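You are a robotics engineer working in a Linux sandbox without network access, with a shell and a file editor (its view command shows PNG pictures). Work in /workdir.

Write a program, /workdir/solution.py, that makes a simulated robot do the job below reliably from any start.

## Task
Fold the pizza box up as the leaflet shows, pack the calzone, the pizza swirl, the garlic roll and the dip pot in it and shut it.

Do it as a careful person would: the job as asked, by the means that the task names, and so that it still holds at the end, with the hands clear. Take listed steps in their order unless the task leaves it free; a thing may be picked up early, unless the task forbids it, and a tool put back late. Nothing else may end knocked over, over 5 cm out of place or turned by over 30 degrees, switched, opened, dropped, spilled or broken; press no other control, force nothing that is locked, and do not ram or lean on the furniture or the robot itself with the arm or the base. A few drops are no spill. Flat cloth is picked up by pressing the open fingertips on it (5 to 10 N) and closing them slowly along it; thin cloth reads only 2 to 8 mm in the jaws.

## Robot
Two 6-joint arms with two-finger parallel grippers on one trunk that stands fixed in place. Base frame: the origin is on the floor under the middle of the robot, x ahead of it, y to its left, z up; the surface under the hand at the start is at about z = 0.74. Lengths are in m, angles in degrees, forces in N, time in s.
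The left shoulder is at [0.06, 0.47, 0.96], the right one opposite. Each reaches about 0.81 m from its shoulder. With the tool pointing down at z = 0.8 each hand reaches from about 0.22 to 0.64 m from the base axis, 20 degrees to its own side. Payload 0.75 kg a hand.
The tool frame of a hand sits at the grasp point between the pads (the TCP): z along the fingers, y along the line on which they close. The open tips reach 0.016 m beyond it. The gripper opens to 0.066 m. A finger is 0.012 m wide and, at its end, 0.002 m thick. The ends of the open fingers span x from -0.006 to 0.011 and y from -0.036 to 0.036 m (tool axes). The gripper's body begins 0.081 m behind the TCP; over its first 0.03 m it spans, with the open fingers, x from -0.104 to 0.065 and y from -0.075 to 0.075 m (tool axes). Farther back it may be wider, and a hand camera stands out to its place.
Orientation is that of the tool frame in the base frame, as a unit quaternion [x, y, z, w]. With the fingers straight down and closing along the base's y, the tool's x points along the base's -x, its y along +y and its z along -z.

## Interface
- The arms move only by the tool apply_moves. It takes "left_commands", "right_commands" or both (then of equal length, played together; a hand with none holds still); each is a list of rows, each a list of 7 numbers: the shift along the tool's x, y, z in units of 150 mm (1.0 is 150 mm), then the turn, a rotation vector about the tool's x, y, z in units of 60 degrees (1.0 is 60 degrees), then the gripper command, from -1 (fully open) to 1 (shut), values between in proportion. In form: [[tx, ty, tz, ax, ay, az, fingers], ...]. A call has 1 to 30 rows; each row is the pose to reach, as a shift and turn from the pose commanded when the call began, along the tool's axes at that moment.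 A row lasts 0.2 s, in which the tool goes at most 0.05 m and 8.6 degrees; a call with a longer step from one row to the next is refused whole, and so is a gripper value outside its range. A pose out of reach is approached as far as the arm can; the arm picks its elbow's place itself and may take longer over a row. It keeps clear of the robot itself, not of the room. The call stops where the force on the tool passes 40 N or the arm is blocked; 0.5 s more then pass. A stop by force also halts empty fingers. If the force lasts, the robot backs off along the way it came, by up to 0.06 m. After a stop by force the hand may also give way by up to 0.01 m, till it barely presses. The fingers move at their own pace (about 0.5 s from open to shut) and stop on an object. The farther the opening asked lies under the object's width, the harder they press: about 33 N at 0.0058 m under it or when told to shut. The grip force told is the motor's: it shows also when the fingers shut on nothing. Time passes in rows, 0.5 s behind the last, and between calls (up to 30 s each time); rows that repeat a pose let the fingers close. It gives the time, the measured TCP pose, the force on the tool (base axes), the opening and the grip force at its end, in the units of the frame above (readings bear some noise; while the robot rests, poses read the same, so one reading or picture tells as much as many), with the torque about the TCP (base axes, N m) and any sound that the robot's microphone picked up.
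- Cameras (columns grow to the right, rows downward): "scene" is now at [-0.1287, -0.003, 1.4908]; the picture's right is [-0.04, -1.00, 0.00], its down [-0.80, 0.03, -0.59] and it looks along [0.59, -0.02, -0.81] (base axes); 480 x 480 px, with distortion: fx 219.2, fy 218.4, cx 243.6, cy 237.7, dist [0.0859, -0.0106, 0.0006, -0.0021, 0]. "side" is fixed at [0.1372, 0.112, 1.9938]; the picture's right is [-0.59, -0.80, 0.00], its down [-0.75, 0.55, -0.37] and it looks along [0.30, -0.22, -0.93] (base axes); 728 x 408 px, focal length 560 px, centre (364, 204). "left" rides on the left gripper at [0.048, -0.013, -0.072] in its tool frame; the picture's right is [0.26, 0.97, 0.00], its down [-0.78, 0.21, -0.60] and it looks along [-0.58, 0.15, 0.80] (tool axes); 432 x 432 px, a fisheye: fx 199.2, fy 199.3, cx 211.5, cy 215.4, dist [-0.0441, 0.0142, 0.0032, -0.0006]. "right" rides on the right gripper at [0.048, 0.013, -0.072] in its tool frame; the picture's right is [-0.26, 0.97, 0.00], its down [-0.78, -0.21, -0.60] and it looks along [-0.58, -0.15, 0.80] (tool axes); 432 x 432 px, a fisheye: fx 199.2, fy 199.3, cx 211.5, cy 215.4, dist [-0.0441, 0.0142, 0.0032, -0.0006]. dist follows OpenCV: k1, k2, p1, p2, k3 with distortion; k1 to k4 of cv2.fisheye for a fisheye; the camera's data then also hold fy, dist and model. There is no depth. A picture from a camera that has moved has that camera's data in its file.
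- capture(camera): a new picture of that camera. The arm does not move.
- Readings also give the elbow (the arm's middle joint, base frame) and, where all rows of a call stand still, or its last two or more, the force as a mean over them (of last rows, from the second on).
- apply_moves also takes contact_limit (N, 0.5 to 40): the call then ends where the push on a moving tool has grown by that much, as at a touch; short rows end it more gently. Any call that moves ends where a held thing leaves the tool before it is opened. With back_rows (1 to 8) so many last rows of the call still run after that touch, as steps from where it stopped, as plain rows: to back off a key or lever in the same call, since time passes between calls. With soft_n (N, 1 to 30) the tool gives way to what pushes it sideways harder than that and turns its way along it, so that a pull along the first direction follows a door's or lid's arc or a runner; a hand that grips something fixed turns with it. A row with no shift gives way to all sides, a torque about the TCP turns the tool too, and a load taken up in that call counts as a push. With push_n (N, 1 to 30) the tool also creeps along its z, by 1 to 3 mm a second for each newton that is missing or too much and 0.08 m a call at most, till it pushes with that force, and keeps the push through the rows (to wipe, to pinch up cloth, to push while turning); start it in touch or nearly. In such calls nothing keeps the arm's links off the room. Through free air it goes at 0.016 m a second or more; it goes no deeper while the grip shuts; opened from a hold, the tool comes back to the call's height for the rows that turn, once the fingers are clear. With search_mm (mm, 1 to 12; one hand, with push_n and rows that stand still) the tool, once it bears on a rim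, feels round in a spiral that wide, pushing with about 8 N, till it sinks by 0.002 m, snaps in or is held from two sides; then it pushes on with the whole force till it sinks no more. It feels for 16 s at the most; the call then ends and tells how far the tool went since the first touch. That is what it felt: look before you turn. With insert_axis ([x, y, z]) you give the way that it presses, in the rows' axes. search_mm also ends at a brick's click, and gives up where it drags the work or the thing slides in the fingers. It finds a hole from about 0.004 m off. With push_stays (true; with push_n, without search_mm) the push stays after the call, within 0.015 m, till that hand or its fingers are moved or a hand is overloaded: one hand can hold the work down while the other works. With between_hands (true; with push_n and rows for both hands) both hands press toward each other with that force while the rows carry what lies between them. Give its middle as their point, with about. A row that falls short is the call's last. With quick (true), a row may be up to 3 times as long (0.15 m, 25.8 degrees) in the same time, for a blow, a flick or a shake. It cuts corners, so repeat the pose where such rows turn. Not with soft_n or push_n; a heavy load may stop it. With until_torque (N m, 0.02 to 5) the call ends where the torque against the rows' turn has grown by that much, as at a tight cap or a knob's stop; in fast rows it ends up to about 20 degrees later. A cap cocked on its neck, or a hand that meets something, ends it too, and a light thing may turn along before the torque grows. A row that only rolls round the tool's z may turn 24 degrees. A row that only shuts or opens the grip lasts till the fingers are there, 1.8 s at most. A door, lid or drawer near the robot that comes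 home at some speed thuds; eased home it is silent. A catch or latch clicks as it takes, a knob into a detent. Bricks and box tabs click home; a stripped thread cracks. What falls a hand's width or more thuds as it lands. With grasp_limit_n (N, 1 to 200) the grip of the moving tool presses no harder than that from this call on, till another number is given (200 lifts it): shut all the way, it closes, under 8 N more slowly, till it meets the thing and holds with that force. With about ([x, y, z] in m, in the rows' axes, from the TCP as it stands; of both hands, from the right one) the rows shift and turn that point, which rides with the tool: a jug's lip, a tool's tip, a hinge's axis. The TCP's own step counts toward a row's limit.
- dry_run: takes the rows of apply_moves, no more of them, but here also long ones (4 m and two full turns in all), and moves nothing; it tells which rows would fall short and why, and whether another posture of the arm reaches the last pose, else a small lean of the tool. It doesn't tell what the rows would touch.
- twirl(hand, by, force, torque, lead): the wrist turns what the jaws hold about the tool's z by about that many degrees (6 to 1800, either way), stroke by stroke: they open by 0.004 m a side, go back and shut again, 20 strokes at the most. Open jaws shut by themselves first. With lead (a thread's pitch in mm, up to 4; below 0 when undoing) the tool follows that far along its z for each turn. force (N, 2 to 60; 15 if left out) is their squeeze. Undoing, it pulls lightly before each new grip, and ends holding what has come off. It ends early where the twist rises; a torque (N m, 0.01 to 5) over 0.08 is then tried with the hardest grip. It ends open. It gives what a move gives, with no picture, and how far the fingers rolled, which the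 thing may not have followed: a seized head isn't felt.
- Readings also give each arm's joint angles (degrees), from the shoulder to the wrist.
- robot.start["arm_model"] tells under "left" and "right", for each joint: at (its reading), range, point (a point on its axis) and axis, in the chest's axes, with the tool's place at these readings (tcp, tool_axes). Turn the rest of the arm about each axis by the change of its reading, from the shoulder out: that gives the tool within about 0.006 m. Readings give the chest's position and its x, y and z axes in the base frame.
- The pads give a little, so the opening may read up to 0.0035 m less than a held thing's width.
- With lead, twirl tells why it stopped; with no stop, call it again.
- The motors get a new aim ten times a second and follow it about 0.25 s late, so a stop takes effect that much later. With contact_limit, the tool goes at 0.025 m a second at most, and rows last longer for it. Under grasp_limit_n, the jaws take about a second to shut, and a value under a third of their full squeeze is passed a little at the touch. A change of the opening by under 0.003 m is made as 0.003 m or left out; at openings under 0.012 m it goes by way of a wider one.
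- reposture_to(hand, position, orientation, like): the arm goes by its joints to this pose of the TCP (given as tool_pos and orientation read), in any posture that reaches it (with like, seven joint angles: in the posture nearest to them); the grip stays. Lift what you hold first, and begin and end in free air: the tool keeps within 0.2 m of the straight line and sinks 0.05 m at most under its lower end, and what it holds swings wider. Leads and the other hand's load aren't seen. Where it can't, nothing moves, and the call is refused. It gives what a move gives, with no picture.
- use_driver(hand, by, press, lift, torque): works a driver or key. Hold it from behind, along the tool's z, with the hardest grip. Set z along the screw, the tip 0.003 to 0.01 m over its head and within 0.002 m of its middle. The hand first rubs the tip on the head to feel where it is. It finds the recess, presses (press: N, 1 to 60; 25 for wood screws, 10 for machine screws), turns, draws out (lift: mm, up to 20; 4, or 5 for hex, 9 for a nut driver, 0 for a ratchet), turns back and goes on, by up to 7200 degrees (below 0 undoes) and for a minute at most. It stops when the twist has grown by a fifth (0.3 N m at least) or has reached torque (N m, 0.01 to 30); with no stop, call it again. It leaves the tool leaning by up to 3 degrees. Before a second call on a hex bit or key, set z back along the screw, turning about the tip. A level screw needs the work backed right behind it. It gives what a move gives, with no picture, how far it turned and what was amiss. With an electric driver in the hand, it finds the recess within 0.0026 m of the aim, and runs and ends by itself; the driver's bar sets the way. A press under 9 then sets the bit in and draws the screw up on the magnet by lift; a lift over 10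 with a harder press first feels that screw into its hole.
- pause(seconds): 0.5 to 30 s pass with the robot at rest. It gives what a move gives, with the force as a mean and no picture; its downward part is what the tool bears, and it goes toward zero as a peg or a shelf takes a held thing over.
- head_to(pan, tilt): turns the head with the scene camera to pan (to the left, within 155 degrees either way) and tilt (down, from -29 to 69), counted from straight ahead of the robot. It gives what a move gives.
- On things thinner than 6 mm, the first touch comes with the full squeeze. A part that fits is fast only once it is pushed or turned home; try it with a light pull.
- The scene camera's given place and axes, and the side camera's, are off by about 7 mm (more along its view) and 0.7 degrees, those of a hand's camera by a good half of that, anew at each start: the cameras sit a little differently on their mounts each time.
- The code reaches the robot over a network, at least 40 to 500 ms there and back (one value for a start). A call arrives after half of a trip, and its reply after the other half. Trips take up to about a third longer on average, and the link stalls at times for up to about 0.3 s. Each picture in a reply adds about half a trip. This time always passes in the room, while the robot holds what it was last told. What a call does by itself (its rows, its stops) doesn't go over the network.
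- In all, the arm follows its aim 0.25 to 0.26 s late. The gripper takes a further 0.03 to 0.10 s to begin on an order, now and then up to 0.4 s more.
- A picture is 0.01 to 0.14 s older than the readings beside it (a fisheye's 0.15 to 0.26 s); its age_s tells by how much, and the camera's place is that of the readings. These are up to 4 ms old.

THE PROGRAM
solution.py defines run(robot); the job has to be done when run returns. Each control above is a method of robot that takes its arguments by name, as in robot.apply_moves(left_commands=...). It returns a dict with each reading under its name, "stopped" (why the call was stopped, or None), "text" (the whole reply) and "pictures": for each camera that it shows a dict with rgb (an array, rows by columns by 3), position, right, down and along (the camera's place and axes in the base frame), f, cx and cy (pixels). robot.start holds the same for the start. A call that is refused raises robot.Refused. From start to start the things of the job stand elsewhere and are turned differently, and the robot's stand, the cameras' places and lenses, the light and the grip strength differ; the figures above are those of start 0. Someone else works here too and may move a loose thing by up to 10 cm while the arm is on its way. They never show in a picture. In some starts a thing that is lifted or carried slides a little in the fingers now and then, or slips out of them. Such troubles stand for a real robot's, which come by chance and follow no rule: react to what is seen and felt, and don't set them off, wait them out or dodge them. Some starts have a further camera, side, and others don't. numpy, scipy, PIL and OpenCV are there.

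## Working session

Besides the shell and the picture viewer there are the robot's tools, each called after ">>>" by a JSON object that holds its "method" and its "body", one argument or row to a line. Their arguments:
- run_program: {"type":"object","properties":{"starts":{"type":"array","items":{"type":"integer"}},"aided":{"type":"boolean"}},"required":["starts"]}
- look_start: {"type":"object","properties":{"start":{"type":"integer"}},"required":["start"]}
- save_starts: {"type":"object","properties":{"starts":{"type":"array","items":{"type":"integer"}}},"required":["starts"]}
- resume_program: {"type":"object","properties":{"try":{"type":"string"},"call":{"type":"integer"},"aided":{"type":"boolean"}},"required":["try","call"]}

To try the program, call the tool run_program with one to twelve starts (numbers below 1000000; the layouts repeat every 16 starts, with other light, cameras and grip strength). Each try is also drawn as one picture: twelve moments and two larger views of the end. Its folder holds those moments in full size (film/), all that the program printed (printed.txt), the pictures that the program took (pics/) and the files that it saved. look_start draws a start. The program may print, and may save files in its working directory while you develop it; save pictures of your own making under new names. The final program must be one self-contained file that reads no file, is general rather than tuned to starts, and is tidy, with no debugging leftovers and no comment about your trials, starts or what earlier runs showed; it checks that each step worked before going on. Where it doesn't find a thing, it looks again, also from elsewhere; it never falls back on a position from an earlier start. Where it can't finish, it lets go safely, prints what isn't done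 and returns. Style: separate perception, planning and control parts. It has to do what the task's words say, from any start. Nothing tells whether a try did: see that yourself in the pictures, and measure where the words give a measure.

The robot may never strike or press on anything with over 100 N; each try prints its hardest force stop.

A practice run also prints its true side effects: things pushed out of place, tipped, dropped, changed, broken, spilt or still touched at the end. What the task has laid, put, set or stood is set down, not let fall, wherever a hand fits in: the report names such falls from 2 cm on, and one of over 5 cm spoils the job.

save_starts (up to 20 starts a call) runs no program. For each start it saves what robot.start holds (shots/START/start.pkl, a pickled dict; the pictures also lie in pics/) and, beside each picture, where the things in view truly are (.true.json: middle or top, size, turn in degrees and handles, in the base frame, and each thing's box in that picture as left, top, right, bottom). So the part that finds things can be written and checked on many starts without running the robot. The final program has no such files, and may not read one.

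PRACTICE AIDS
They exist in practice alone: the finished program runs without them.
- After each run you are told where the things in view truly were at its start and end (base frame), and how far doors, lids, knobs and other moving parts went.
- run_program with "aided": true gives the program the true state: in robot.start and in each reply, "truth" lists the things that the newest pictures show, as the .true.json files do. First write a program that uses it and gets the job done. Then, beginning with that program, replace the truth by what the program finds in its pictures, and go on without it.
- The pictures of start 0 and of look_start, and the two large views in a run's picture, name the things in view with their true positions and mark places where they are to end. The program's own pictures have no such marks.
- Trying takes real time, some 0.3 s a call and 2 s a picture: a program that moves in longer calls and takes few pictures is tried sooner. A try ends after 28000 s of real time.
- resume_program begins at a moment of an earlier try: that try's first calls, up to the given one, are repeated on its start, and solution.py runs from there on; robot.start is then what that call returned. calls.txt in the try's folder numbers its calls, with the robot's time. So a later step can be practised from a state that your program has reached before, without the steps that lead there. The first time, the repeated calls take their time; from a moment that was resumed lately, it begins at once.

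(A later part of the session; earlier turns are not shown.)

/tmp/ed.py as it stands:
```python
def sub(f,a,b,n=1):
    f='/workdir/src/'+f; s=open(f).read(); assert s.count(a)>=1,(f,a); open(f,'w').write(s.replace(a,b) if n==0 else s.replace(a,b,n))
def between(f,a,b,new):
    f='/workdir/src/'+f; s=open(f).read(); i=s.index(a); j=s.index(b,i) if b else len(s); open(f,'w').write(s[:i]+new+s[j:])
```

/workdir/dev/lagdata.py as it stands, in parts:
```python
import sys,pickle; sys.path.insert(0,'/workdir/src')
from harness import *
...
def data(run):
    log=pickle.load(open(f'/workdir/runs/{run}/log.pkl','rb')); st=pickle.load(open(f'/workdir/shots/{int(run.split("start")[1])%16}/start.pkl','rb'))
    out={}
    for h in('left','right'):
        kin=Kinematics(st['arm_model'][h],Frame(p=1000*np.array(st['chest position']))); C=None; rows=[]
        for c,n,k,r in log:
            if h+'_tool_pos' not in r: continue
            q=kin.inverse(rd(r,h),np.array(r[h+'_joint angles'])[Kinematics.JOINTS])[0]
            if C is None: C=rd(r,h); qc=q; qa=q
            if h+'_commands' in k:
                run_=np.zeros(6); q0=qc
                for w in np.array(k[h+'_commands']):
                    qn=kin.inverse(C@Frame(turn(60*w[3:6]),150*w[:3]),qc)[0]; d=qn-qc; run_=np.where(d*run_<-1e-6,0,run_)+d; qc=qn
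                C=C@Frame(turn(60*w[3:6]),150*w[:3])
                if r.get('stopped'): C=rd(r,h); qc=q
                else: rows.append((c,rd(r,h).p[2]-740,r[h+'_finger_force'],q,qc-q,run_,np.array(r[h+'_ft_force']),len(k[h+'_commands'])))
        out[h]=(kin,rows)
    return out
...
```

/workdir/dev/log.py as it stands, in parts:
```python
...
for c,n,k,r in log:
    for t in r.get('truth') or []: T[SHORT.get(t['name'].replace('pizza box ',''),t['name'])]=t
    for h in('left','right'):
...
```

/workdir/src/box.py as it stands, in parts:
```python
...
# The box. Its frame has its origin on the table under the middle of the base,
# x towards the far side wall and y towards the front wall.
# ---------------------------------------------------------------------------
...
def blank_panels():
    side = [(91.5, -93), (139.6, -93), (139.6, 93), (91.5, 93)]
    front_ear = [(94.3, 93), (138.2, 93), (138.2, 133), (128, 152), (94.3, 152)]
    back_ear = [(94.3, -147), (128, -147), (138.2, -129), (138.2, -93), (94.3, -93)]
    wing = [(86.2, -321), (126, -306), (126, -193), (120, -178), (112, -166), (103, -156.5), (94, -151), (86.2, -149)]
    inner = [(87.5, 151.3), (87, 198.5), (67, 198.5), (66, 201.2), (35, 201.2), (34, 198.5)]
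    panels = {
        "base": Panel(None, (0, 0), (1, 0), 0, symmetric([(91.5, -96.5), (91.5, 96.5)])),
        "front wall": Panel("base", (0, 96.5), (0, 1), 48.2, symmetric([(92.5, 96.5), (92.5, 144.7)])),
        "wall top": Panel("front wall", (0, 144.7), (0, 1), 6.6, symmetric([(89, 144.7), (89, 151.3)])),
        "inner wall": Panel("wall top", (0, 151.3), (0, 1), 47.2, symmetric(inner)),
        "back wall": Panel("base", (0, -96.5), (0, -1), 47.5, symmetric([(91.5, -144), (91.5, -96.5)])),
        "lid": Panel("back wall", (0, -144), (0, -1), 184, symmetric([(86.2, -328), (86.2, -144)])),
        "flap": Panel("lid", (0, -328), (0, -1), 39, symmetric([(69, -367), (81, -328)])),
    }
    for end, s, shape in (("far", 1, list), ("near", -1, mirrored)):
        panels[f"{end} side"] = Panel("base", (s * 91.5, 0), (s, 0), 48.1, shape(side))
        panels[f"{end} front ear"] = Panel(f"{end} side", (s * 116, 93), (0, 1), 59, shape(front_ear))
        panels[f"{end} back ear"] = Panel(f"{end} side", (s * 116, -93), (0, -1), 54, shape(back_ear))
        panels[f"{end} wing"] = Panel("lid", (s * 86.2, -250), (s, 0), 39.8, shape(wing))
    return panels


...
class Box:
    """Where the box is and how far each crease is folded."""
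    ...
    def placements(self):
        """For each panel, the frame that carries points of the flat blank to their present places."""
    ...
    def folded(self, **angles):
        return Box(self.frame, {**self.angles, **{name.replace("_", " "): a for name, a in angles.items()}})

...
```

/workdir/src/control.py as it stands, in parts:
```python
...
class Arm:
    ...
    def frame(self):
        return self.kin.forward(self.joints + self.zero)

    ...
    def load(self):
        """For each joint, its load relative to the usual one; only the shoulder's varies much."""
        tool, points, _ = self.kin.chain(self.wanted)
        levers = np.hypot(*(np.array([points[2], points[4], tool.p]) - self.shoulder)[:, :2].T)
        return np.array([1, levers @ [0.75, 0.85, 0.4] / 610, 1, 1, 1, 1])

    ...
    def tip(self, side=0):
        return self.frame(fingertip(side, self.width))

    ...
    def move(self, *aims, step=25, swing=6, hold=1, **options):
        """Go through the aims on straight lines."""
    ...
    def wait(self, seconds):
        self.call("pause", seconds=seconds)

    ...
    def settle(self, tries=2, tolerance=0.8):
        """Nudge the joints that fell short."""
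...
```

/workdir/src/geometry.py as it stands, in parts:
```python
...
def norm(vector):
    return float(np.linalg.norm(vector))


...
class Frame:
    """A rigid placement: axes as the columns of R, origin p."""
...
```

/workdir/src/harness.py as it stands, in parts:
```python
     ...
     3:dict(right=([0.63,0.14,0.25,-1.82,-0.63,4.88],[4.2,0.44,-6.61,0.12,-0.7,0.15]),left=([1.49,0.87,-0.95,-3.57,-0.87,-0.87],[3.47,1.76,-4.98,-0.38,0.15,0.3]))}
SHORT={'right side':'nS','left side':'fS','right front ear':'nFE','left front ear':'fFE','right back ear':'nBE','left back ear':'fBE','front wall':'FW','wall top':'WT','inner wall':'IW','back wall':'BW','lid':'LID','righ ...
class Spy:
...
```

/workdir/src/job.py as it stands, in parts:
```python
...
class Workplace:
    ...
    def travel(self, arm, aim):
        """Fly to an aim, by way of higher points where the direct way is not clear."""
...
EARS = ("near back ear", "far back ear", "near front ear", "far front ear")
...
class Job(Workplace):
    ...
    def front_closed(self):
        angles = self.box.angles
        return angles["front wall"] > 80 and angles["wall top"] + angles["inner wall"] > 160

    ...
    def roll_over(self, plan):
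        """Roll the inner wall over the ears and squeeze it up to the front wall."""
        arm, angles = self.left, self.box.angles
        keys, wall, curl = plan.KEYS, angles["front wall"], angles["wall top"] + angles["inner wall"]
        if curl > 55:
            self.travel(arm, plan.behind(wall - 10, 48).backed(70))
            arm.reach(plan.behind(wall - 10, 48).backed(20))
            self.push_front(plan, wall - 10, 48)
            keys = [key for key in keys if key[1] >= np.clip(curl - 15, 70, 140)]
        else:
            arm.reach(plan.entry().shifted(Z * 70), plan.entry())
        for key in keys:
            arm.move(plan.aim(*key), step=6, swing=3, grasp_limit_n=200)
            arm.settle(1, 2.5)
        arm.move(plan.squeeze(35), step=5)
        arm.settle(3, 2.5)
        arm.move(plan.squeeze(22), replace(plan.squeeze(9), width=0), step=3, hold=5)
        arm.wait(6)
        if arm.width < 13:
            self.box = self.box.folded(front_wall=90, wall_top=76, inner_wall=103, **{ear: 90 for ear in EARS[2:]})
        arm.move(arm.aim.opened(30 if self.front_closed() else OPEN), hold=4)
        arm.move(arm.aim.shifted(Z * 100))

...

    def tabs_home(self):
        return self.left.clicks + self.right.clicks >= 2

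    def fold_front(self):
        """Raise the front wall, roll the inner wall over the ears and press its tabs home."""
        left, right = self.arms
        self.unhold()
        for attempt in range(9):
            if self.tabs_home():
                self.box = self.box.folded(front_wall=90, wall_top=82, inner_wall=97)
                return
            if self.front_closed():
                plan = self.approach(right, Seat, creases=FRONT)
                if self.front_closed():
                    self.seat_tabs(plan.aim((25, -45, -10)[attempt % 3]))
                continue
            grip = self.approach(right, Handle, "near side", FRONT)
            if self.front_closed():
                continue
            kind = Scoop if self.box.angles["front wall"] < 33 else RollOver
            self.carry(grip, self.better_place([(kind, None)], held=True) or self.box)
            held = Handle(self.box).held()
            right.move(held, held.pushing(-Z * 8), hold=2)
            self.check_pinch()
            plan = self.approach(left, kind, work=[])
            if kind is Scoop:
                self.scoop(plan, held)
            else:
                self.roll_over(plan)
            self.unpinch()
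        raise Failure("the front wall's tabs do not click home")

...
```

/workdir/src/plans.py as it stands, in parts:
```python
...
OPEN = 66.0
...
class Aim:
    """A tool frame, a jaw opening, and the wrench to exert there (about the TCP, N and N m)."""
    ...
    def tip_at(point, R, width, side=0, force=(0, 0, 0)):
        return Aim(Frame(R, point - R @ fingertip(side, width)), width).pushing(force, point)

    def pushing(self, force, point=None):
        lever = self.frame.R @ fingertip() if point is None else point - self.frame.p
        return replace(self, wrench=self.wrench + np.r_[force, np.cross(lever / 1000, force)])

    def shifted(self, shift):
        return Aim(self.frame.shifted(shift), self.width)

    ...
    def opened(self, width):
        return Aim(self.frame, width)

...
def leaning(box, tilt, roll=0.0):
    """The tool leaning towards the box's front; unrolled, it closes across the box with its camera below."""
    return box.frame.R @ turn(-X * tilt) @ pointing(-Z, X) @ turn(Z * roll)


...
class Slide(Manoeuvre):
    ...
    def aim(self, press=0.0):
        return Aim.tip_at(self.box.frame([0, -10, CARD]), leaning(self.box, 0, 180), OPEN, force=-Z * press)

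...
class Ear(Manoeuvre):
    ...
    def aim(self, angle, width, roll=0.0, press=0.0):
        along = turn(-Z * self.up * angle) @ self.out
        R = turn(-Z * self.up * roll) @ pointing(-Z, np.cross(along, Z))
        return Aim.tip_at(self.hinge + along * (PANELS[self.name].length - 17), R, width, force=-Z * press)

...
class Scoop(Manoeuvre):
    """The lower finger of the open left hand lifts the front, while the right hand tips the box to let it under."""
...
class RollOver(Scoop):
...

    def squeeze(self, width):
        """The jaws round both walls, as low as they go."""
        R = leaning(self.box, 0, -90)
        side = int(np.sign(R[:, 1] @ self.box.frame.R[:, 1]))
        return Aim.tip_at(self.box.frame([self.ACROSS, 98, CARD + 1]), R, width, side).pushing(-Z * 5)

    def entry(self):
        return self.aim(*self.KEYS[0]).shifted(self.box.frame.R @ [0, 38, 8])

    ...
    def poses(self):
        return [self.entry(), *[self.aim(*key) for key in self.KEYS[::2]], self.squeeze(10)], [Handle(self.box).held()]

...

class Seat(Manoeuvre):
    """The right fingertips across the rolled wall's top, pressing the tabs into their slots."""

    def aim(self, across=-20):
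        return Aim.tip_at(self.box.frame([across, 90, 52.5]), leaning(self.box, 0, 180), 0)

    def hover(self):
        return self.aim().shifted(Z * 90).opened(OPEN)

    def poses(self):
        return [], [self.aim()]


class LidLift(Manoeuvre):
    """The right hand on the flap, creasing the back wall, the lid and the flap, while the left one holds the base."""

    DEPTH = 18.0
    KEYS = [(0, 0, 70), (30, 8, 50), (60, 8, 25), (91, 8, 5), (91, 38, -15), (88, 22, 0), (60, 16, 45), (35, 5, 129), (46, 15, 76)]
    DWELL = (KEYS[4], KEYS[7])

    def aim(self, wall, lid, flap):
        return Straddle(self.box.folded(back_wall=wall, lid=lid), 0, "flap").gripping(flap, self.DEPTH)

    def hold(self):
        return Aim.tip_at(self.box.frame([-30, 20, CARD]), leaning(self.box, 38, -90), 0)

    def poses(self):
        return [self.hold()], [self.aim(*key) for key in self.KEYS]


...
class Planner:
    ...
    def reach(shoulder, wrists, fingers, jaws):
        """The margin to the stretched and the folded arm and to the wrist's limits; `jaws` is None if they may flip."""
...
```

```bash
cd /workdir; cat > /tmp/tab.py <<'E'
import sys,pickle; sys.path.insert(0,'/workdir/src')
from box import *
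def show(run,a,b):
    log=pickle.load(open(f'/workdir/runs/{run}/log.pkl','rb')); T={}; last=None
    for c,n,k,r in log:
        for t in r.get('truth') or []: T[t['name'].replace('pizza box ','')]=t
        if a<=c<=b and 'inner wall' in T:
            A=[T[n]['now'] for n in('front wall','wall top','inner wall')]
            if A==last or sum(A)<240: continue
            last=A; p=Box(Frame()).folded(front_wall=A[0],wall_top=A[1],inner_wall=A[2]).placements()['inner wall']([50,201.2,1.5])
            print(run,c,n[:5],A,'tab v %.2f z %.2f'%(p[1],p[2]),'w %.1f/%.0f'%(1000*r.get('left_grip_width',0),r.get('left_finger_force',0)),'ears',T['right front ear']['now'],T['left front ear']['now'],r.get('heard',''))
show('056_start0',520,1007); show('057_start0',520,540); show('058_start0',518,545)
import glob
for r in('036_start9','037_start9','038_start9'):
    try: show(r,0,2000)
    except Exception as e: print(r,e)
E
python /tmp/tab.py | awk '!s[$1 $4 $5 $6]++' | cut -c1-110 | awk '$1!="056_start0" || $2<600 || $2>1000'
```

```text
056_start0 520 apply [89.1, 97.2, 61.1] tab v 71.52 z 2.90 w 21.5/7 ears 89.6 90.5 
056_start0 521 apply [88.9, 97.2, 61.3] tab v 71.69 z 2.92 w 21.5/6 ears 89.6 90.2 
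056_start0 522 apply [88.6, 82.1, 83.9] tab v 77.91 z 2.64 w 16.5/20 ears 89.6 89.6 
056_start0 523 apply [88.7, 78.8, 89.1] tab v 79.59 z 2.57 w 15.0/33 ears 89.6 89.6 
056_start0 524 apply [88.8, 77.9, 90.7] tab v 80.20 z 2.51 w 14.7/33 ears 89.6 89.6 
056_start0 525 pause [89.0, 74.8, 95.9] tab v 82.08 z 2.44 w 13.5/33 ears 89.6 89.6 
056_start0 566 apply [89.1, 81.5, 73.5] tab v 68.95 z 5.88 w 25.0/2 ears 90.0 90.0 
056_start0 567 apply [88.1, 82.3, 75.3] tab v 71.06 z 5.30 w 24.5/1 ears 89.9 89.5 
056_start0 568 apply [88.6, 84.1, 80.6] tab v 76.79 z 2.73 w 19.5/3 ears 89.7 89.5 
056_start0 570 apply [89.3, 71.7, 101.6] tab v 84.42 z 2.36 w 12.7/16 ears 89.6 89.6 
056_start0 571 apply [89.4, 70.7, 103.7] tab v 85.41 z 2.34 w 12.0/14 ears 89.6 89.6 
056_start0 572 apply [89.9, 71.2, 108.9] tab v 90.34 z 1.94 w 8.3/28 ears 89.6 89.6 
056_start0 573 pause [89.9, 71.4, 108.7] tab v 90.33 z 1.92 w 8.3/27 ears 89.6 89.6 
056_start0 574 apply [89.6, 75.8, 103.1] tab v 89.14 z 1.48 w 30.2/0 ears 89.6 89.6 
056_start0 575 apply [89.6, 76.6, 102.3] tab v 89.12 z 1.39 w 30.2/0 ears 89.6 89.6 
056_start0 576 apply [89.6, 77.1, 101.9] tab v 89.19 z 1.33 w 0.0/24 ears 89.6 89.6 
056_start0 577 apply [89.6, 77.4, 101.6] tab v 89.19 z 1.30 w 0.0/24 ears 89.6 89.6 
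056_start0 578 apply [89.6, 77.6, 101.4] tab v 89.18 z 1.28 w 0.0/24 ears 89.6 89.6 
056_start0 579 apply [89.6, 77.7, 101.2] tab v 89.09 z 1.27 w 0.0/24 ears 89.6 89.6 
056_start0 580 apply [89.5, 78.1, 100.8] tab v 89.08 z 1.23 w 0.0/25 ears 89.6 89.6 
056_start0 581 apply [89.5, 78.4, 100.6] tab v 89.16 z 1.20 w 0.0/24 ears 89.6 89.6 
056_start0 1005 apply [89.4, 83.1, 96.0] tab v 89.15 z 0.68 w 0.0/0 ears 89.6 89.6 click, click
057_start0 520 apply [90.5, 97.6, 53.6] tab v 65.89 z 4.83 w 36.0/0 ears 91.0 92.1 
057_start0 521 apply [90.2, 97.3, 52.6] tab v 64.91 z 5.58 w 36.2/1 ears 90.3 91.9 
057_start0 523 apply [90.0, 70.2, 110.0] tab v 90.46 z 2.04 w 8.5/20 ears 89.6 89.6 
057_start0 524 pause [90.0, 70.3, 109.9] tab v 90.46 z 2.03 w 8.5/20 ears 89.6 89.6 
057_start0 525 apply [89.7, 69.9, 108.2] tab v 88.65 z 2.14 w 29.5/0 ears 89.6 89.6 
057_start0 526 apply [89.7, 69.9, 108.0] tab v 88.48 z 2.14 w 29.5/0 ears 89.6 89.6 
057_start0 527 apply [89.7, 69.9, 107.8] tab v 88.30 z 2.15 w 65.5/0 ears 89.6 89.6 
057_start0 528 pause [89.7, 69.9, 107.6] tab v 88.13 z 2.16 w 65.5/0 ears 89.6 89.6 
057_start0 529 captu [89.7, 69.9, 107.5] tab v 88.04 z 2.16 w 0.0/0 ears 89.6 89.6 
057_start0 530 apply [89.7, 70.0, 107.3] tab v 87.95 z 2.16 w 0.0/26 ears 89.6 89.6 
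057_start0 531 apply [89.7, 70.0, 107.1] tab v 87.78 z 2.17 w 0.0/26 ears 89.6 89.6 
057_start0 532 apply [89.7, 70.0, 106.9] tab v 87.60 z 2.18 w 0.0/25 ears 89.6 89.6 
057_start0 533 apply [89.6, 70.0, 106.8] tab v 87.52 z 2.20 w 0.0/26 ears 89.6 89.6 
057_start0 534 apply [89.6, 70.2, 106.4] tab v 87.34 z 2.19 w 0.0/26 ears 89.6 89.6 
057_start0 535 apply [89.5, 70.3, 106.1] tab v 87.16 z 2.20 w 0.0/26 ears 89.6 89.6 
057_start0 536 apply [89.4, 70.4, 105.8] tab v 86.98 z 2.22 w 0.0/27 ears 89.6 89.6 
057_start0 537 apply [89.4, 70.4, 105.5] tab v 86.72 z 2.24 w 0.0/26 ears 89.6 89.6 
057_start0 538 apply [89.4, 70.4, 105.3] tab v 86.55 z 2.26 w 0.0/26 ears 89.6 89.6 
057_start0 539 apply [89.4, 70.3, 105.1] tab v 86.29 z 2.29 w 0.0/26 ears 89.6 89.6 
058_start0 520 apply [90.0, 70.6, 109.5] tab v 90.36 z 1.99 w 8.5/19 ears 89.6 89.6 
058_start0 521 pause [90.0, 70.8, 109.4] tab v 90.44 z 1.97 w 8.5/19 ears 89.6 89.6 
058_start0 522 apply [89.8, 69.6, 108.7] tab v 88.84 z 2.15 w 29.5/0 ears 89.6 89.6 
058_start0 523 apply [89.8, 69.7, 108.6] tab v 88.83 z 2.14 w 29.5/0 ears 89.6 89.6 
058_start0 524 apply [89.8, 69.7, 108.5] tab v 88.74 z 2.14 w 29.5/0 ears 89.6 89.6 
058_start0 533 apply [89.7, 70.1, 108.0] tab v 88.64 z 2.12 w 65.5/0 ears 89.6 89.6 
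058_start0 534 apply [89.7, 70.3, 107.7] tab v 88.55 z 2.10 w 65.5/0 ears 89.6 89.6 
058_start0 535 apply [89.7, 70.4, 107.5] tab v 88.46 z 2.09 w 65.5/0 ears 89.6 89.6 
058_start0 536 apply [89.6, 70.5, 107.2] tab v 88.28 z 2.10 w 65.5/0 ears 89.6 89.6 
058_start0 537 apply [89.6, 70.6, 107.1] tab v 88.28 z 2.09 w 65.5/0 ears 89.6 89.6 
058_start0 538 apply [89.6, 70.8, 106.8] tab v 88.18 z 2.07 w 65.5/0 ears 89.6 89.6 
058_start0 539 apply [89.7, 70.2, 107.2] tab v 88.03 z 2.13 w 65.5/0 ears 89.6 89.6 
036_start9 455 apply [90.4, 97.3, 59.0] tab v 69.89 z 2.98 w 24.5/4 ears 89.9 90.6 
036_start9 456 apply [89.2, 96.3, 62.2] tab v 71.67 z 2.89 w 22.8/12 ears 89.6 89.6 
036_start9 457 apply [88.6, 81.6, 84.6] tab v 78.09 z 2.65 w 17.7/21 ears 89.5 89.5 
036_start9 458 apply [88.7, 80.8, 85.9] tab v 78.53 z 2.60 w 17.3/21 ears 89.5 89.5 
036_start9 459 pause [89.9, 72.2, 108.0] tab v 90.39 z 1.83 w 8.2/28 ears 89.6 89.6 
036_start9 460 pause [90.0, 72.3, 107.9] tab v 90.39 z 1.81 w 8.2/28 ears 89.6 89.6 
036_start9 462 pause [90.0, 72.4, 107.8] tab v 90.38 z 1.80 w 8.2/28 ears 89.6 89.6 
036_start9 465 apply [89.6, 74.8, 104.0] tab v 89.09 z 1.59 w 30.3/0 ears 89.6 89.6 
036_start9 466 apply [89.6, 75.5, 103.4] tab v 89.15 z 1.51 w 30.3/0 ears 89.6 89.6 
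036_start9 467 captu [89.6, 75.6, 103.3] tab v 89.15 z 1.50 w 0.0/0 ears 89.6 89.6 
037_start9 0 start [89.6, 75.6, 103.3] tab v 89.15 z 1.50 w 30.3/0 ears 89.6 89.6 
037_start9 469 captu [89.6, 75.7, 103.2] tab v 89.15 z 1.49 w 0.0/0 ears 89.6 89.6 
037_start9 470 apply [89.6, 75.9, 103.0] tab v 89.14 z 1.47 w 30.3/0 ears 89.6 89.6 
037_start9 478 apply [89.5, 81.7, 97.4] tab v 89.18 z 0.82 w 0.0/22 ears 89.6 89.6 click, click
037_start9 479 apply [89.4, 81.7, 97.4] tab v 89.18 z 0.84 w 0.0/22 ears 89.6 89.6 
037_start9 480 apply [89.4, 84.1, 95.0] tab v 89.14 z 0.56 w 0.0/22 ears 89.6 89.6 
037_start9 481 apply [89.4, 84.6, 94.6] tab v 89.22 z 0.50 w 0.0/22 ears 89.6 89.6 
037_start9 487 apply [89.5, 84.9, 95.7] tab v 90.44 z 0.44 w 8.2/30 ears 89.6 89.6 
037_start9 488 apply [90.1, 84.9, 95.7] tab v 90.45 z 0.38 w 8.2/30 ears 89.6 89.6 
037_start9 490 apply [89.4, 83.9, 95.2] tab v 89.14 z 0.58 w 24.1/0 ears 89.6 89.6 
038_start9 'right front ear'
```

```bash
cd /workdir; python - <<'E'
import sys; sys.path.insert(0,'/tmp')
from ed import *
between('plans.py','    def squeeze(self, width):','    def entry(self):','')
sub('plans.py','''self.squeeze(10)]''','''Seat(self.box, 0).around(10)]''')
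between('plans.py','class Seat(Manoeuvre):','class LidLift','''class Seat(Manoeuvre):
    """Squeezing the rolled wall until its tabs find their slots, and pressing them in from above."""

    def around(self, width, height=9.0):
        R = leaning(self.box, 0, -90)
        side = int(np.sign(R[:, 1] @ self.box.frame.R[:, 1]))
        return Aim.tip_at(self.box.frame([Scoop.ACROSS, 99, height]), R, width, side)

    def on_top(self):
        return Aim.tip_at(self.box.frame([-20, 90, 52.5]), leaning(self.box, 0, 180), 0)

    def hover(self):
        return self.around(OPEN, 130)

    def poses(self):
        return [], [self.around(10), self.on_top()]


''')
between('job.py','        arm.move(plan.squeeze(35), step=5)','    def tabs_home(self):','''        self.squeeze(arm, Seat(self.box, 0))

    def squeeze(self, arm, plan):
        """Close the inner wall up, then draw it down and ease the grip, so that the tabs sink into their slots."""
        arm.move(plan.around(35), step=5)
        arm.settle(3, 2.5)
        shut = plan.around(9).opened(0)
        arm.move(plan.around(22), shut.pushing(-Z * 4), step=3, hold=8, grasp_limit_n=200)
        for _ in range(4):
            if arm.width > 9.5:
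                arm.wait(5)
        arm.move(shut.shifted(-Z * 2).pushing(-Z * 16), hold=15)
        arm.move(shut.shifted(-Z * 2).pushing(-Z * 8), hold=20, grasp_limit_n=8)
        if arm.width < 13:
            self.box = self.box.folded(front_wall=90, wall_top=78, inner_wall=101, **{ear: 90 for ear in EARS[2:]})
        arm.move(shut.opened(30 if self.front_closed() else OPEN), hold=4, grasp_limit_n=200)
        arm.move(arm.aim.shifted(Z * 100))

    def seat_tabs(self, plan):
        """Press on the rolled wall, harder and harder, until both tabs have clicked; failing that, squeeze it again."""
        arm, seat = self.right, plan.on_top()
        self.travel(arm, seat.shifted(Z * 60))
        arm.reach(seat.shifted(Z * 7))
        for press in (10, 16, 22, 28):
            if not self.tabs_home() and norm(arm.force) < 26 and arm.tip()[2] > TABLE + 42:
                arm.move(seat.pushing(-Z * press), step=4, hold=4)
        arm.move(seat, seat.shifted(Z * 60), step=15)
        if not self.tabs_home():
            self.travel(arm, plan.around(35, 100).shifted(self.box.frame.R[:, 1] * 8))
            arm.reach(plan.around(35, 60).shifted(self.box.frame.R[:, 1] * 8))
            arm.move(plan.around(35, 30).shifted(self.box.frame.R[:, 1] * 8), step=10)
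            self.squeeze(arm, plan)

''')
sub('job.py','''self.seat_tabs(plan.aim((25, -45, -10)[attempt % 3]))''','''self.seat_tabs(plan)''')
sub('job.py','''for attempt in range(9):''','''for _ in range(9):''')
E
python /tmp/mock.py 0
```

```text
0 calls 896 sim 1736 looks 60 moves Le Ea Ea Le Li Pa Cl  cpu 11
```

>>> {"method": "resume_program", "body": {
  "try": "052_start0",
  "call": 440,
  "aided": true
}}

```text
start 0: the program ran to its end; ended at 2507 s after 799 calls; force stops 0; side effects: none; picture: runs/059_start0/film.png
truly, at the start (base frame, m): pizza box middle [0.423, -0.202, 0.741], turned -170.0 degrees; calzone middle [0.406, 0.088, 0.762], turned -84.0 degrees; pizza box inside top [0.424, -0.204, 0.743], turned -170.0 degrees; pizza swirl middle [0.486, 0.088, 0.76], turned -50.0 degrees; garlic roll middle [0.566, 0.088, 0.762], turned -90.0 degrees; dip pot middle [0.644, 0.089, 0.762], turned -80.0 degrees; pizza box right side middle [0.309, -0.221, 0.741], turned to 0.0 degrees (shut 90.0, open 0.0); pizza box right back ear middle [0.33, -0.34, 0.741], turned to 0.0 degrees (shut 90.0, open 0.0); pizza box right front ear middle [0.289, -0.101, 0.741], turned to -0.0 degrees (shut 90.0, open 0.0); pizza box back wall middle [0.444, -0.321, 0.741], turned to -0.0 degrees (shut 90.0, open 0.0); pizza box front wall middle [0.403, -0.083, 0.741], turned to -0.0 degrees (shut 90.0, open 0.0); pizza box wall top middle [0.399, -0.056, 0.741], turned to -0.0 degrees (shut 90.0, open 0.0); pizza box left side middle [0.538, -0.183, 0.741], turned to 0.0 degrees (shut 90.0, open 0.0); pizza box inner wall middle [0.394, -0.03, 0.741], turned to 0.0 degrees (shut 90.0, open 0.0); pizza box left back ear middle [0.557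, -0.302, 0.741], turned to 0.0 degrees (shut 90.0, open 0.0); pizza box left front ear middle [0.517, -0.062, 0.741], turned to -0.0 degrees (shut 90.0, open 0.0)
truly, at the end (base frame, m): pizza box middle [0.362, -0.105, 0.741], turned -176.0 degrees; calzone middle [0.403, -0.072, 0.755], turned -86.0 degrees; pizza box inside top [0.362, -0.107, 0.743], turned -176.0 degrees; pizza swirl middle [0.323, -0.067, 0.753], turned -85.0 degrees; garlic roll middle [0.334, -0.137, 0.755], turned -123.0 degrees; dip pot middle [0.399, -0.152, 0.755], turned -117.0 degrees; pizza box wall top middle [0.355, -0.012, 0.79], turned to 84.7 degrees (shut 90.0, open 0.0); pizza box back wall middle [0.369, -0.202, 0.766], turned to 88.4 degrees (shut 90.0, open 0.0); pizza box lid flap middle [0.356, -0.02, 0.768], turned to 87.6 degrees (shut 90.0, open 0.0); pizza box inner wall middle [0.356, -0.016, 0.767], turned to 94.4 degrees (shut 90.0, open 0.0); pizza box front wall middle [0.355, -0.009, 0.766], turned to 89.4 degrees (shut 90.0, open 0.0); pizza box right back ear middle [0.304, -0.202, 0.766], turned to 91.2 degrees (shut 90.0, open 0.0); pizza box right front ear middle [0.293, -0.017, 0.766], turned to 89.6 degrees (shut 90.0, open 0.0); pizza box lid middle [0.362, -0.112, 0.788], turned to 92.2 degrees (shut 90.0, open 0.0); pizza box left front ear middle [0.417, -0.008, 0.766], turned to 89.6 degrees (shut 90.0, open 0.0); pizza box right lid wing middle [0.275, -0.115, 0.77], turned to 88.3 degrees (shut 90.0, open 0.0)
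truly, parts that move: pizza box right side turns from 90 (shut) to 0 (open) degrees: 0 at the start, 0 to 92 on the way, 89.3 at the end; pizza box right back ear turns from 90 (shut) to 0 (open) degrees: 0 at the start, 0 to 91.2 on the way, 91.2 at the end; pizza box right front ear turns from 90 (shut) to 0 (open) degrees: -0 at the start, -0 to 101.6 on the way, 89.6 at the end; pizza box back wall turns from 90 (shut) to 0 (open) degrees: -0 at the start, -1.6 to 90.5 on the way, 88.4 at the end; pizza box front wall turns from 90 (shut) to 0 (open) degrees: -0 at the start, -0 to 91 on the way, 89.4 at the end; pizza box wall top turns from 90 (shut) to 0 (open) degrees: -0 at the start, -0.1 to 98.7 on the way, 84.7 at the end; pizza box left side turns from 90 (shut) to 0 (open) degrees: 0 at the start, 0 to 91.6 on the way, 89.9 at the end; pizza box inner wall turns from 90 (shut) to 0 (open) degrees: 0 at the start, 0 to 109.6 on the way, 94.4 at the end
  TEXT 534 heard: click, click
535 t1146 lock the front wall  | nS=90 nBE=84 nFE=90 FW=89 WT=84 fS=90 IW=95 fBE=85 fFE=90 box 363 -119 742 yaw 0 tilt 0
FAIL fold the far wing 736 the far wing does not come up ['fold_up:303', 'prise:298']
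736 t1507 state  | fW=36 box 371 -88 742 yaw -7 tilt 0
801 t1649 fold the far wing  | WT=85 IW=94 fW=90 box 380 -107 741 yaw -2 tilt 0
890 t1830 fold the near wing  | nW=88 box 424 -119 741 yaw 11 tilt 0
1037 t2135 raise the lid  | nBE=90 BW=42 fBE=90 LID=18 FL=75 box 400 -138 741 yaw 30 tilt 0
1081 t2224 pack the calzone  | BW=40 box 354 -80 741 yaw 2 tilt 0
1108 t2269 pack the pizza swirl  | nS=89 box 351 -79 741 yaw 3 tilt 0
1135 t2316 pack the garlic roll  | BW=39 box 342 -79 741 yaw 3 tilt 0
1162 t2362 pack the dip pot  | LID=17 box 342 -79 741 yaw 3 tilt 0
1239 t2506 shut the lid  | nBE=91 BW=88 LID=92 FL=88 box 362 -105 741 yaw 4 tilt 0
wall 754
```

```bash
cd /workdir; ls; wc -l src/*.py; ls runs | tail -20; ls dev; cat solution.py
```

```text
dev
pics
runs
shots
solution.py
src
src_old
src_v1
start0
   13 src/aided.py
   92 src/box.py
   79 src/calib.py
  220 src/control.py
   51 src/devjob.py
    1 src/food.py
  133 src/geometry.py
   39 src/harness.py
  548 src/job.py
  488 src/plans.py
  101 src/room.py
  237 src/vision.py
 2002 total
049_start13
049_start3
049_start9
050_start0
050_start10
050_start13
050_start14
050_start3
050_start9
051_start9
052_start0
052_start10
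052_start9
053_start0
054_start0
055_start0
056_start0
057_start0
058_start0
059_start0
__pycache__
camlib.py
flatfit.py
kin.py
lagdata.py
lib.py
lib0.py
log.py
model.py
mont.py
import sys; sys.path.insert(0,'/workdir/src')
from devjob import *
def run(robot): drive(robot,resume='052_start0/ck_7.pkl')
```

```bash
cd /workdir; cat src/geometry.py src/box.py
```

```text
import math
import re
from contextlib import suppress
from dataclasses import dataclass, field, replace
from functools import partial

import cv2
import numpy as np
from scipy.spatial.transform import Rotation

# ---------------------------------------------------------------------------
# Geometry. Lengths are in millimetres, angles in degrees, forces in newtons.
# ---------------------------------------------------------------------------

X, Y, Z = np.eye(3)
TABLE = 740.0


class Failure(Exception):
    """A step that could not be completed."""


def sin(angle):
    return math.sin(math.radians(angle))


def cos(angle):
    return math.cos(math.radians(angle))


def atan2(y, x):
    return math.degrees(math.atan2(y, x))


def norm(vector):
    return float(np.linalg.norm(vector))


def unit(vector):
    return np.asarray(vector, float) / norm(vector)


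def turn(vector):
    """Rotation matrix of a rotation vector."""
    angle = math.sqrt(vector[0] ** 2 + vector[1] ** 2 + vector[2] ** 2)
    if angle < 1e-12:
        return np.eye(3)
    x, y, z = vector[0] / angle, vector[1] / angle, vector[2] / angle
    cross = np.array([[0, -z, y], [z, 0, -x], [-y, x, 0]])
    return np.eye(3) + sin(angle) * cross + (1 - cos(angle)) * cross @ cross


def turn_vector(matrix):
    return Rotation.from_matrix(matrix).as_rotvec(degrees=True)


class Frame:
    """A rigid placement: axes as the columns of R, origin p."""

    def __init__(self, R=None, p=None):
        self.R = np.eye(3) if R is None else np.asarray(R, float)
        self.p = np.zeros(3) if p is None else np.asarray(p, float)

    def __matmul__(self, other):
        return Frame(self.R @ other.R, self.R @ other.p + self.p)

    def __call__(self, points):
        return np.asarray(points, float) @ self.R.T + self.p

    def inverse(self):
        return Frame(self.R.T, -self.R.T @ self.p)

    def shifted(self, shift):
        return Frame(self.R, self.p + shift)

    @staticmethod
    def about(point, vector):
        R = turn(vector)
        return Frame(R, point - R @ point)


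UPPER_ARM, FOREARM, WRIST = 306.0, 300.0, 200.0


def link_slopes(away):
    """The slopes in radians of the upper arm and the forearm, for wrists at these offsets from the shoulder."""
    distance = np.linalg.norm(away, axis=-1)
    return [np.arcsin(away[..., 2] / distance)
            + sign * np.arccos(np.clip((distance ** 2 + own ** 2 - other ** 2) / (2 * own * distance), -1, 1))
            for sign, own, other in ((1, UPPER_ARM, FOREARM), (-1, FOREARM, UPPER_ARM))]


class Kinematics:
    """Forward and inverse kinematics of one arm."""

    JOINTS = [0, 1, 3, 4, 5, 6]

    def __init__(self, model, chest):
        self.at = np.array(model["at"])[self.JOINTS]
        self.limits = np.array(model["range"])[self.JOINTS]
        self.points = chest(1000 * np.array(model["point"])[self.JOINTS])
        self.axes = np.array([unit(a) for a in np.array(model["axis"])[self.JOINTS]]) @ chest.R.T
        axes = Rotation.from_matrix(np.array(model["tool_axes"]).T).as_matrix()
        self.tool = chest @ Frame(axes, 1000 * np.array(model["tcp"]))

    def chain(self, q):
        """The tool's frame, and each joint's place and axis."""
        frame, points, axes = Frame(), [], []
        for point, axis, angle in zip(self.points, self.axes, q - self.at):
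            points.append(frame(point))
            axes.append(frame.R @ axis)
            frame = frame @ Frame.about(point, axis * angle)
        return frame @ self.tool, np.array(points), np.array(axes)

    def forward(self, q):
        return self.chain(q)[0]

    def jacobian(self, q):
        """The tool's frame and its change per radian of each joint (metres, radians)."""
        tool, points, axes = self.chain(q)
        return tool, np.vstack([np.cross(axes, (tool.p - points) / 1000).T, axes.T])

    def inverse(self, goal, q):
        """Joint angles near q for this tool frame, and whether they reach it."""
        for _ in range(40):
            tool, J = self.jacobian(q)
            error = np.r_[(goal.p - tool.p) / 1000, np.radians(turn_vector(goal.R @ tool.R.T))]
            if norm(error) < 2e-6:
                break
            step = np.linalg.solve(J.T @ J + 1e-6 * np.eye(6), J.T @ error)
            step *= min(1, 0.3 / np.abs(step).max())
            q = np.clip(q + np.degrees(step), *self.limits.T)
        return q, norm(error) < 5e-4
from geometry import *

# ---------------------------------------------------------------------------
# The box. Its frame has its origin on the table under the middle of the base,
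# x towards the far side wall and y towards the front wall.
# ---------------------------------------------------------------------------

CARD = 3.0
SPRING_BACK = 17.0


def mirrored(outline):
    return [(-x, y) for x, y in outline][::-1]


def symmetric(half):
    return half + mirrored(half)


@dataclass
class Panel:
    """A panel of the flat blank: where it hinges, which way and how far it extends, its outline."""

    parent: str | None
    hinge: tuple
    outward: tuple
    length: float
    outline: list


def blank_panels():
    side = [(91.5, -93), (139.6, -93), (139.6, 93), (91.5, 93)]
    front_ear = [(94.3, 93), (138.2, 93), (138.2, 133), (128, 152), (94.3, 152)]
    back_ear = [(94.3, -147), (128, -147), (138.2, -129), (138.2, -93), (94.3, -93)]
    wing = [(86.2, -321), (126, -306), (126, -193), (120, -178), (112, -166), (103, -156.5), (94, -151), (86.2, -149)]
    inner = [(87.5, 151.3), (87, 198.5), (67, 198.5), (66, 201.2), (35, 201.2), (34, 198.5)]
    panels = {
        "base": Panel(None, (0, 0), (1, 0), 0, symmetric([(91.5, -96.5), (91.5, 96.5)])),
        "front wall": Panel("base", (0, 96.5), (0, 1), 48.2, symmetric([(92.5, 96.5), (92.5, 144.7)])),
        "wall top": Panel("front wall", (0, 144.7), (0, 1), 6.6, symmetric([(89, 144.7), (89, 151.3)])),
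        "inner wall": Panel("wall top", (0, 151.3), (0, 1), 47.2, symmetric(inner)),
        "back wall": Panel("base", (0, -96.5), (0, -1), 47.5, symmetric([(91.5, -144), (91.5, -96.5)])),
        "lid": Panel("back wall", (0, -144), (0, -1), 184, symmetric([(86.2, -328), (86.2, -144)])),
        "flap": Panel("lid", (0, -328), (0, -1), 39, symmetric([(69, -367), (81, -328)])),
    }
    for end, s, shape in (("far", 1, list), ("near", -1, mirrored)):
        panels[f"{end} side"] = Panel("base", (s * 91.5, 0), (s, 0), 48.1, shape(side))
        panels[f"{end} front ear"] = Panel(f"{end} side", (s * 116, 93), (0, 1), 59, shape(front_ear))
        panels[f"{end} back ear"] = Panel(f"{end} side", (s * 116, -93), (0, -1), 54, shape(back_ear))
        panels[f"{end} wing"] = Panel("lid", (s * 86.2, -250), (s, 0), 39.8, shape(wing))
    return panels


PANELS = blank_panels()


@dataclass
class Box:
    """Where the box is and how far each crease is folded."""

    frame: Frame
    angles: dict = field(default_factory=lambda: {name: 0.0 for name in PANELS if name != "base"})

    def placements(self):
        """For each panel, the frame that carries points of the flat blank to their present places."""
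        frames = {"base": self.frame}
        for name, panel in PANELS.items():
            if panel.parent:
                axis = np.array([panel.outward[1], -panel.outward[0], 0.0])
                frames[name] = frames[panel.parent] @ Frame.about(np.array([*panel.hinge, CARD / 2]), axis * self.angles[name])
        return frames

    def crease(self, name):
        """Frame in the middle of a crease: x along the unfolded panel, z off its parent's inner face."""
        panel = PANELS[name]
        outward = np.array([*panel.outward, 0.0])
        local = Frame(np.c_[outward, np.cross(Z, outward), Z], [*panel.hinge, CARD / 2])
        return self.placements()[panel.parent] @ local

    def folded(self, **angles):
        return Box(self.frame, {**self.angles, **{name.replace("_", " "): a for name, a in angles.items()}})

    @property
    def yaw(self):
        return atan2(self.frame.R[1, 0], self.frame.R[0, 0])

    @property
    def place(self):
        return np.array([*self.frame.p[:2], self.yaw])

    def at(self, place):
        return Box(Frame(turn(Z * place[2]), [*place[:2], TABLE]), self.angles)
```

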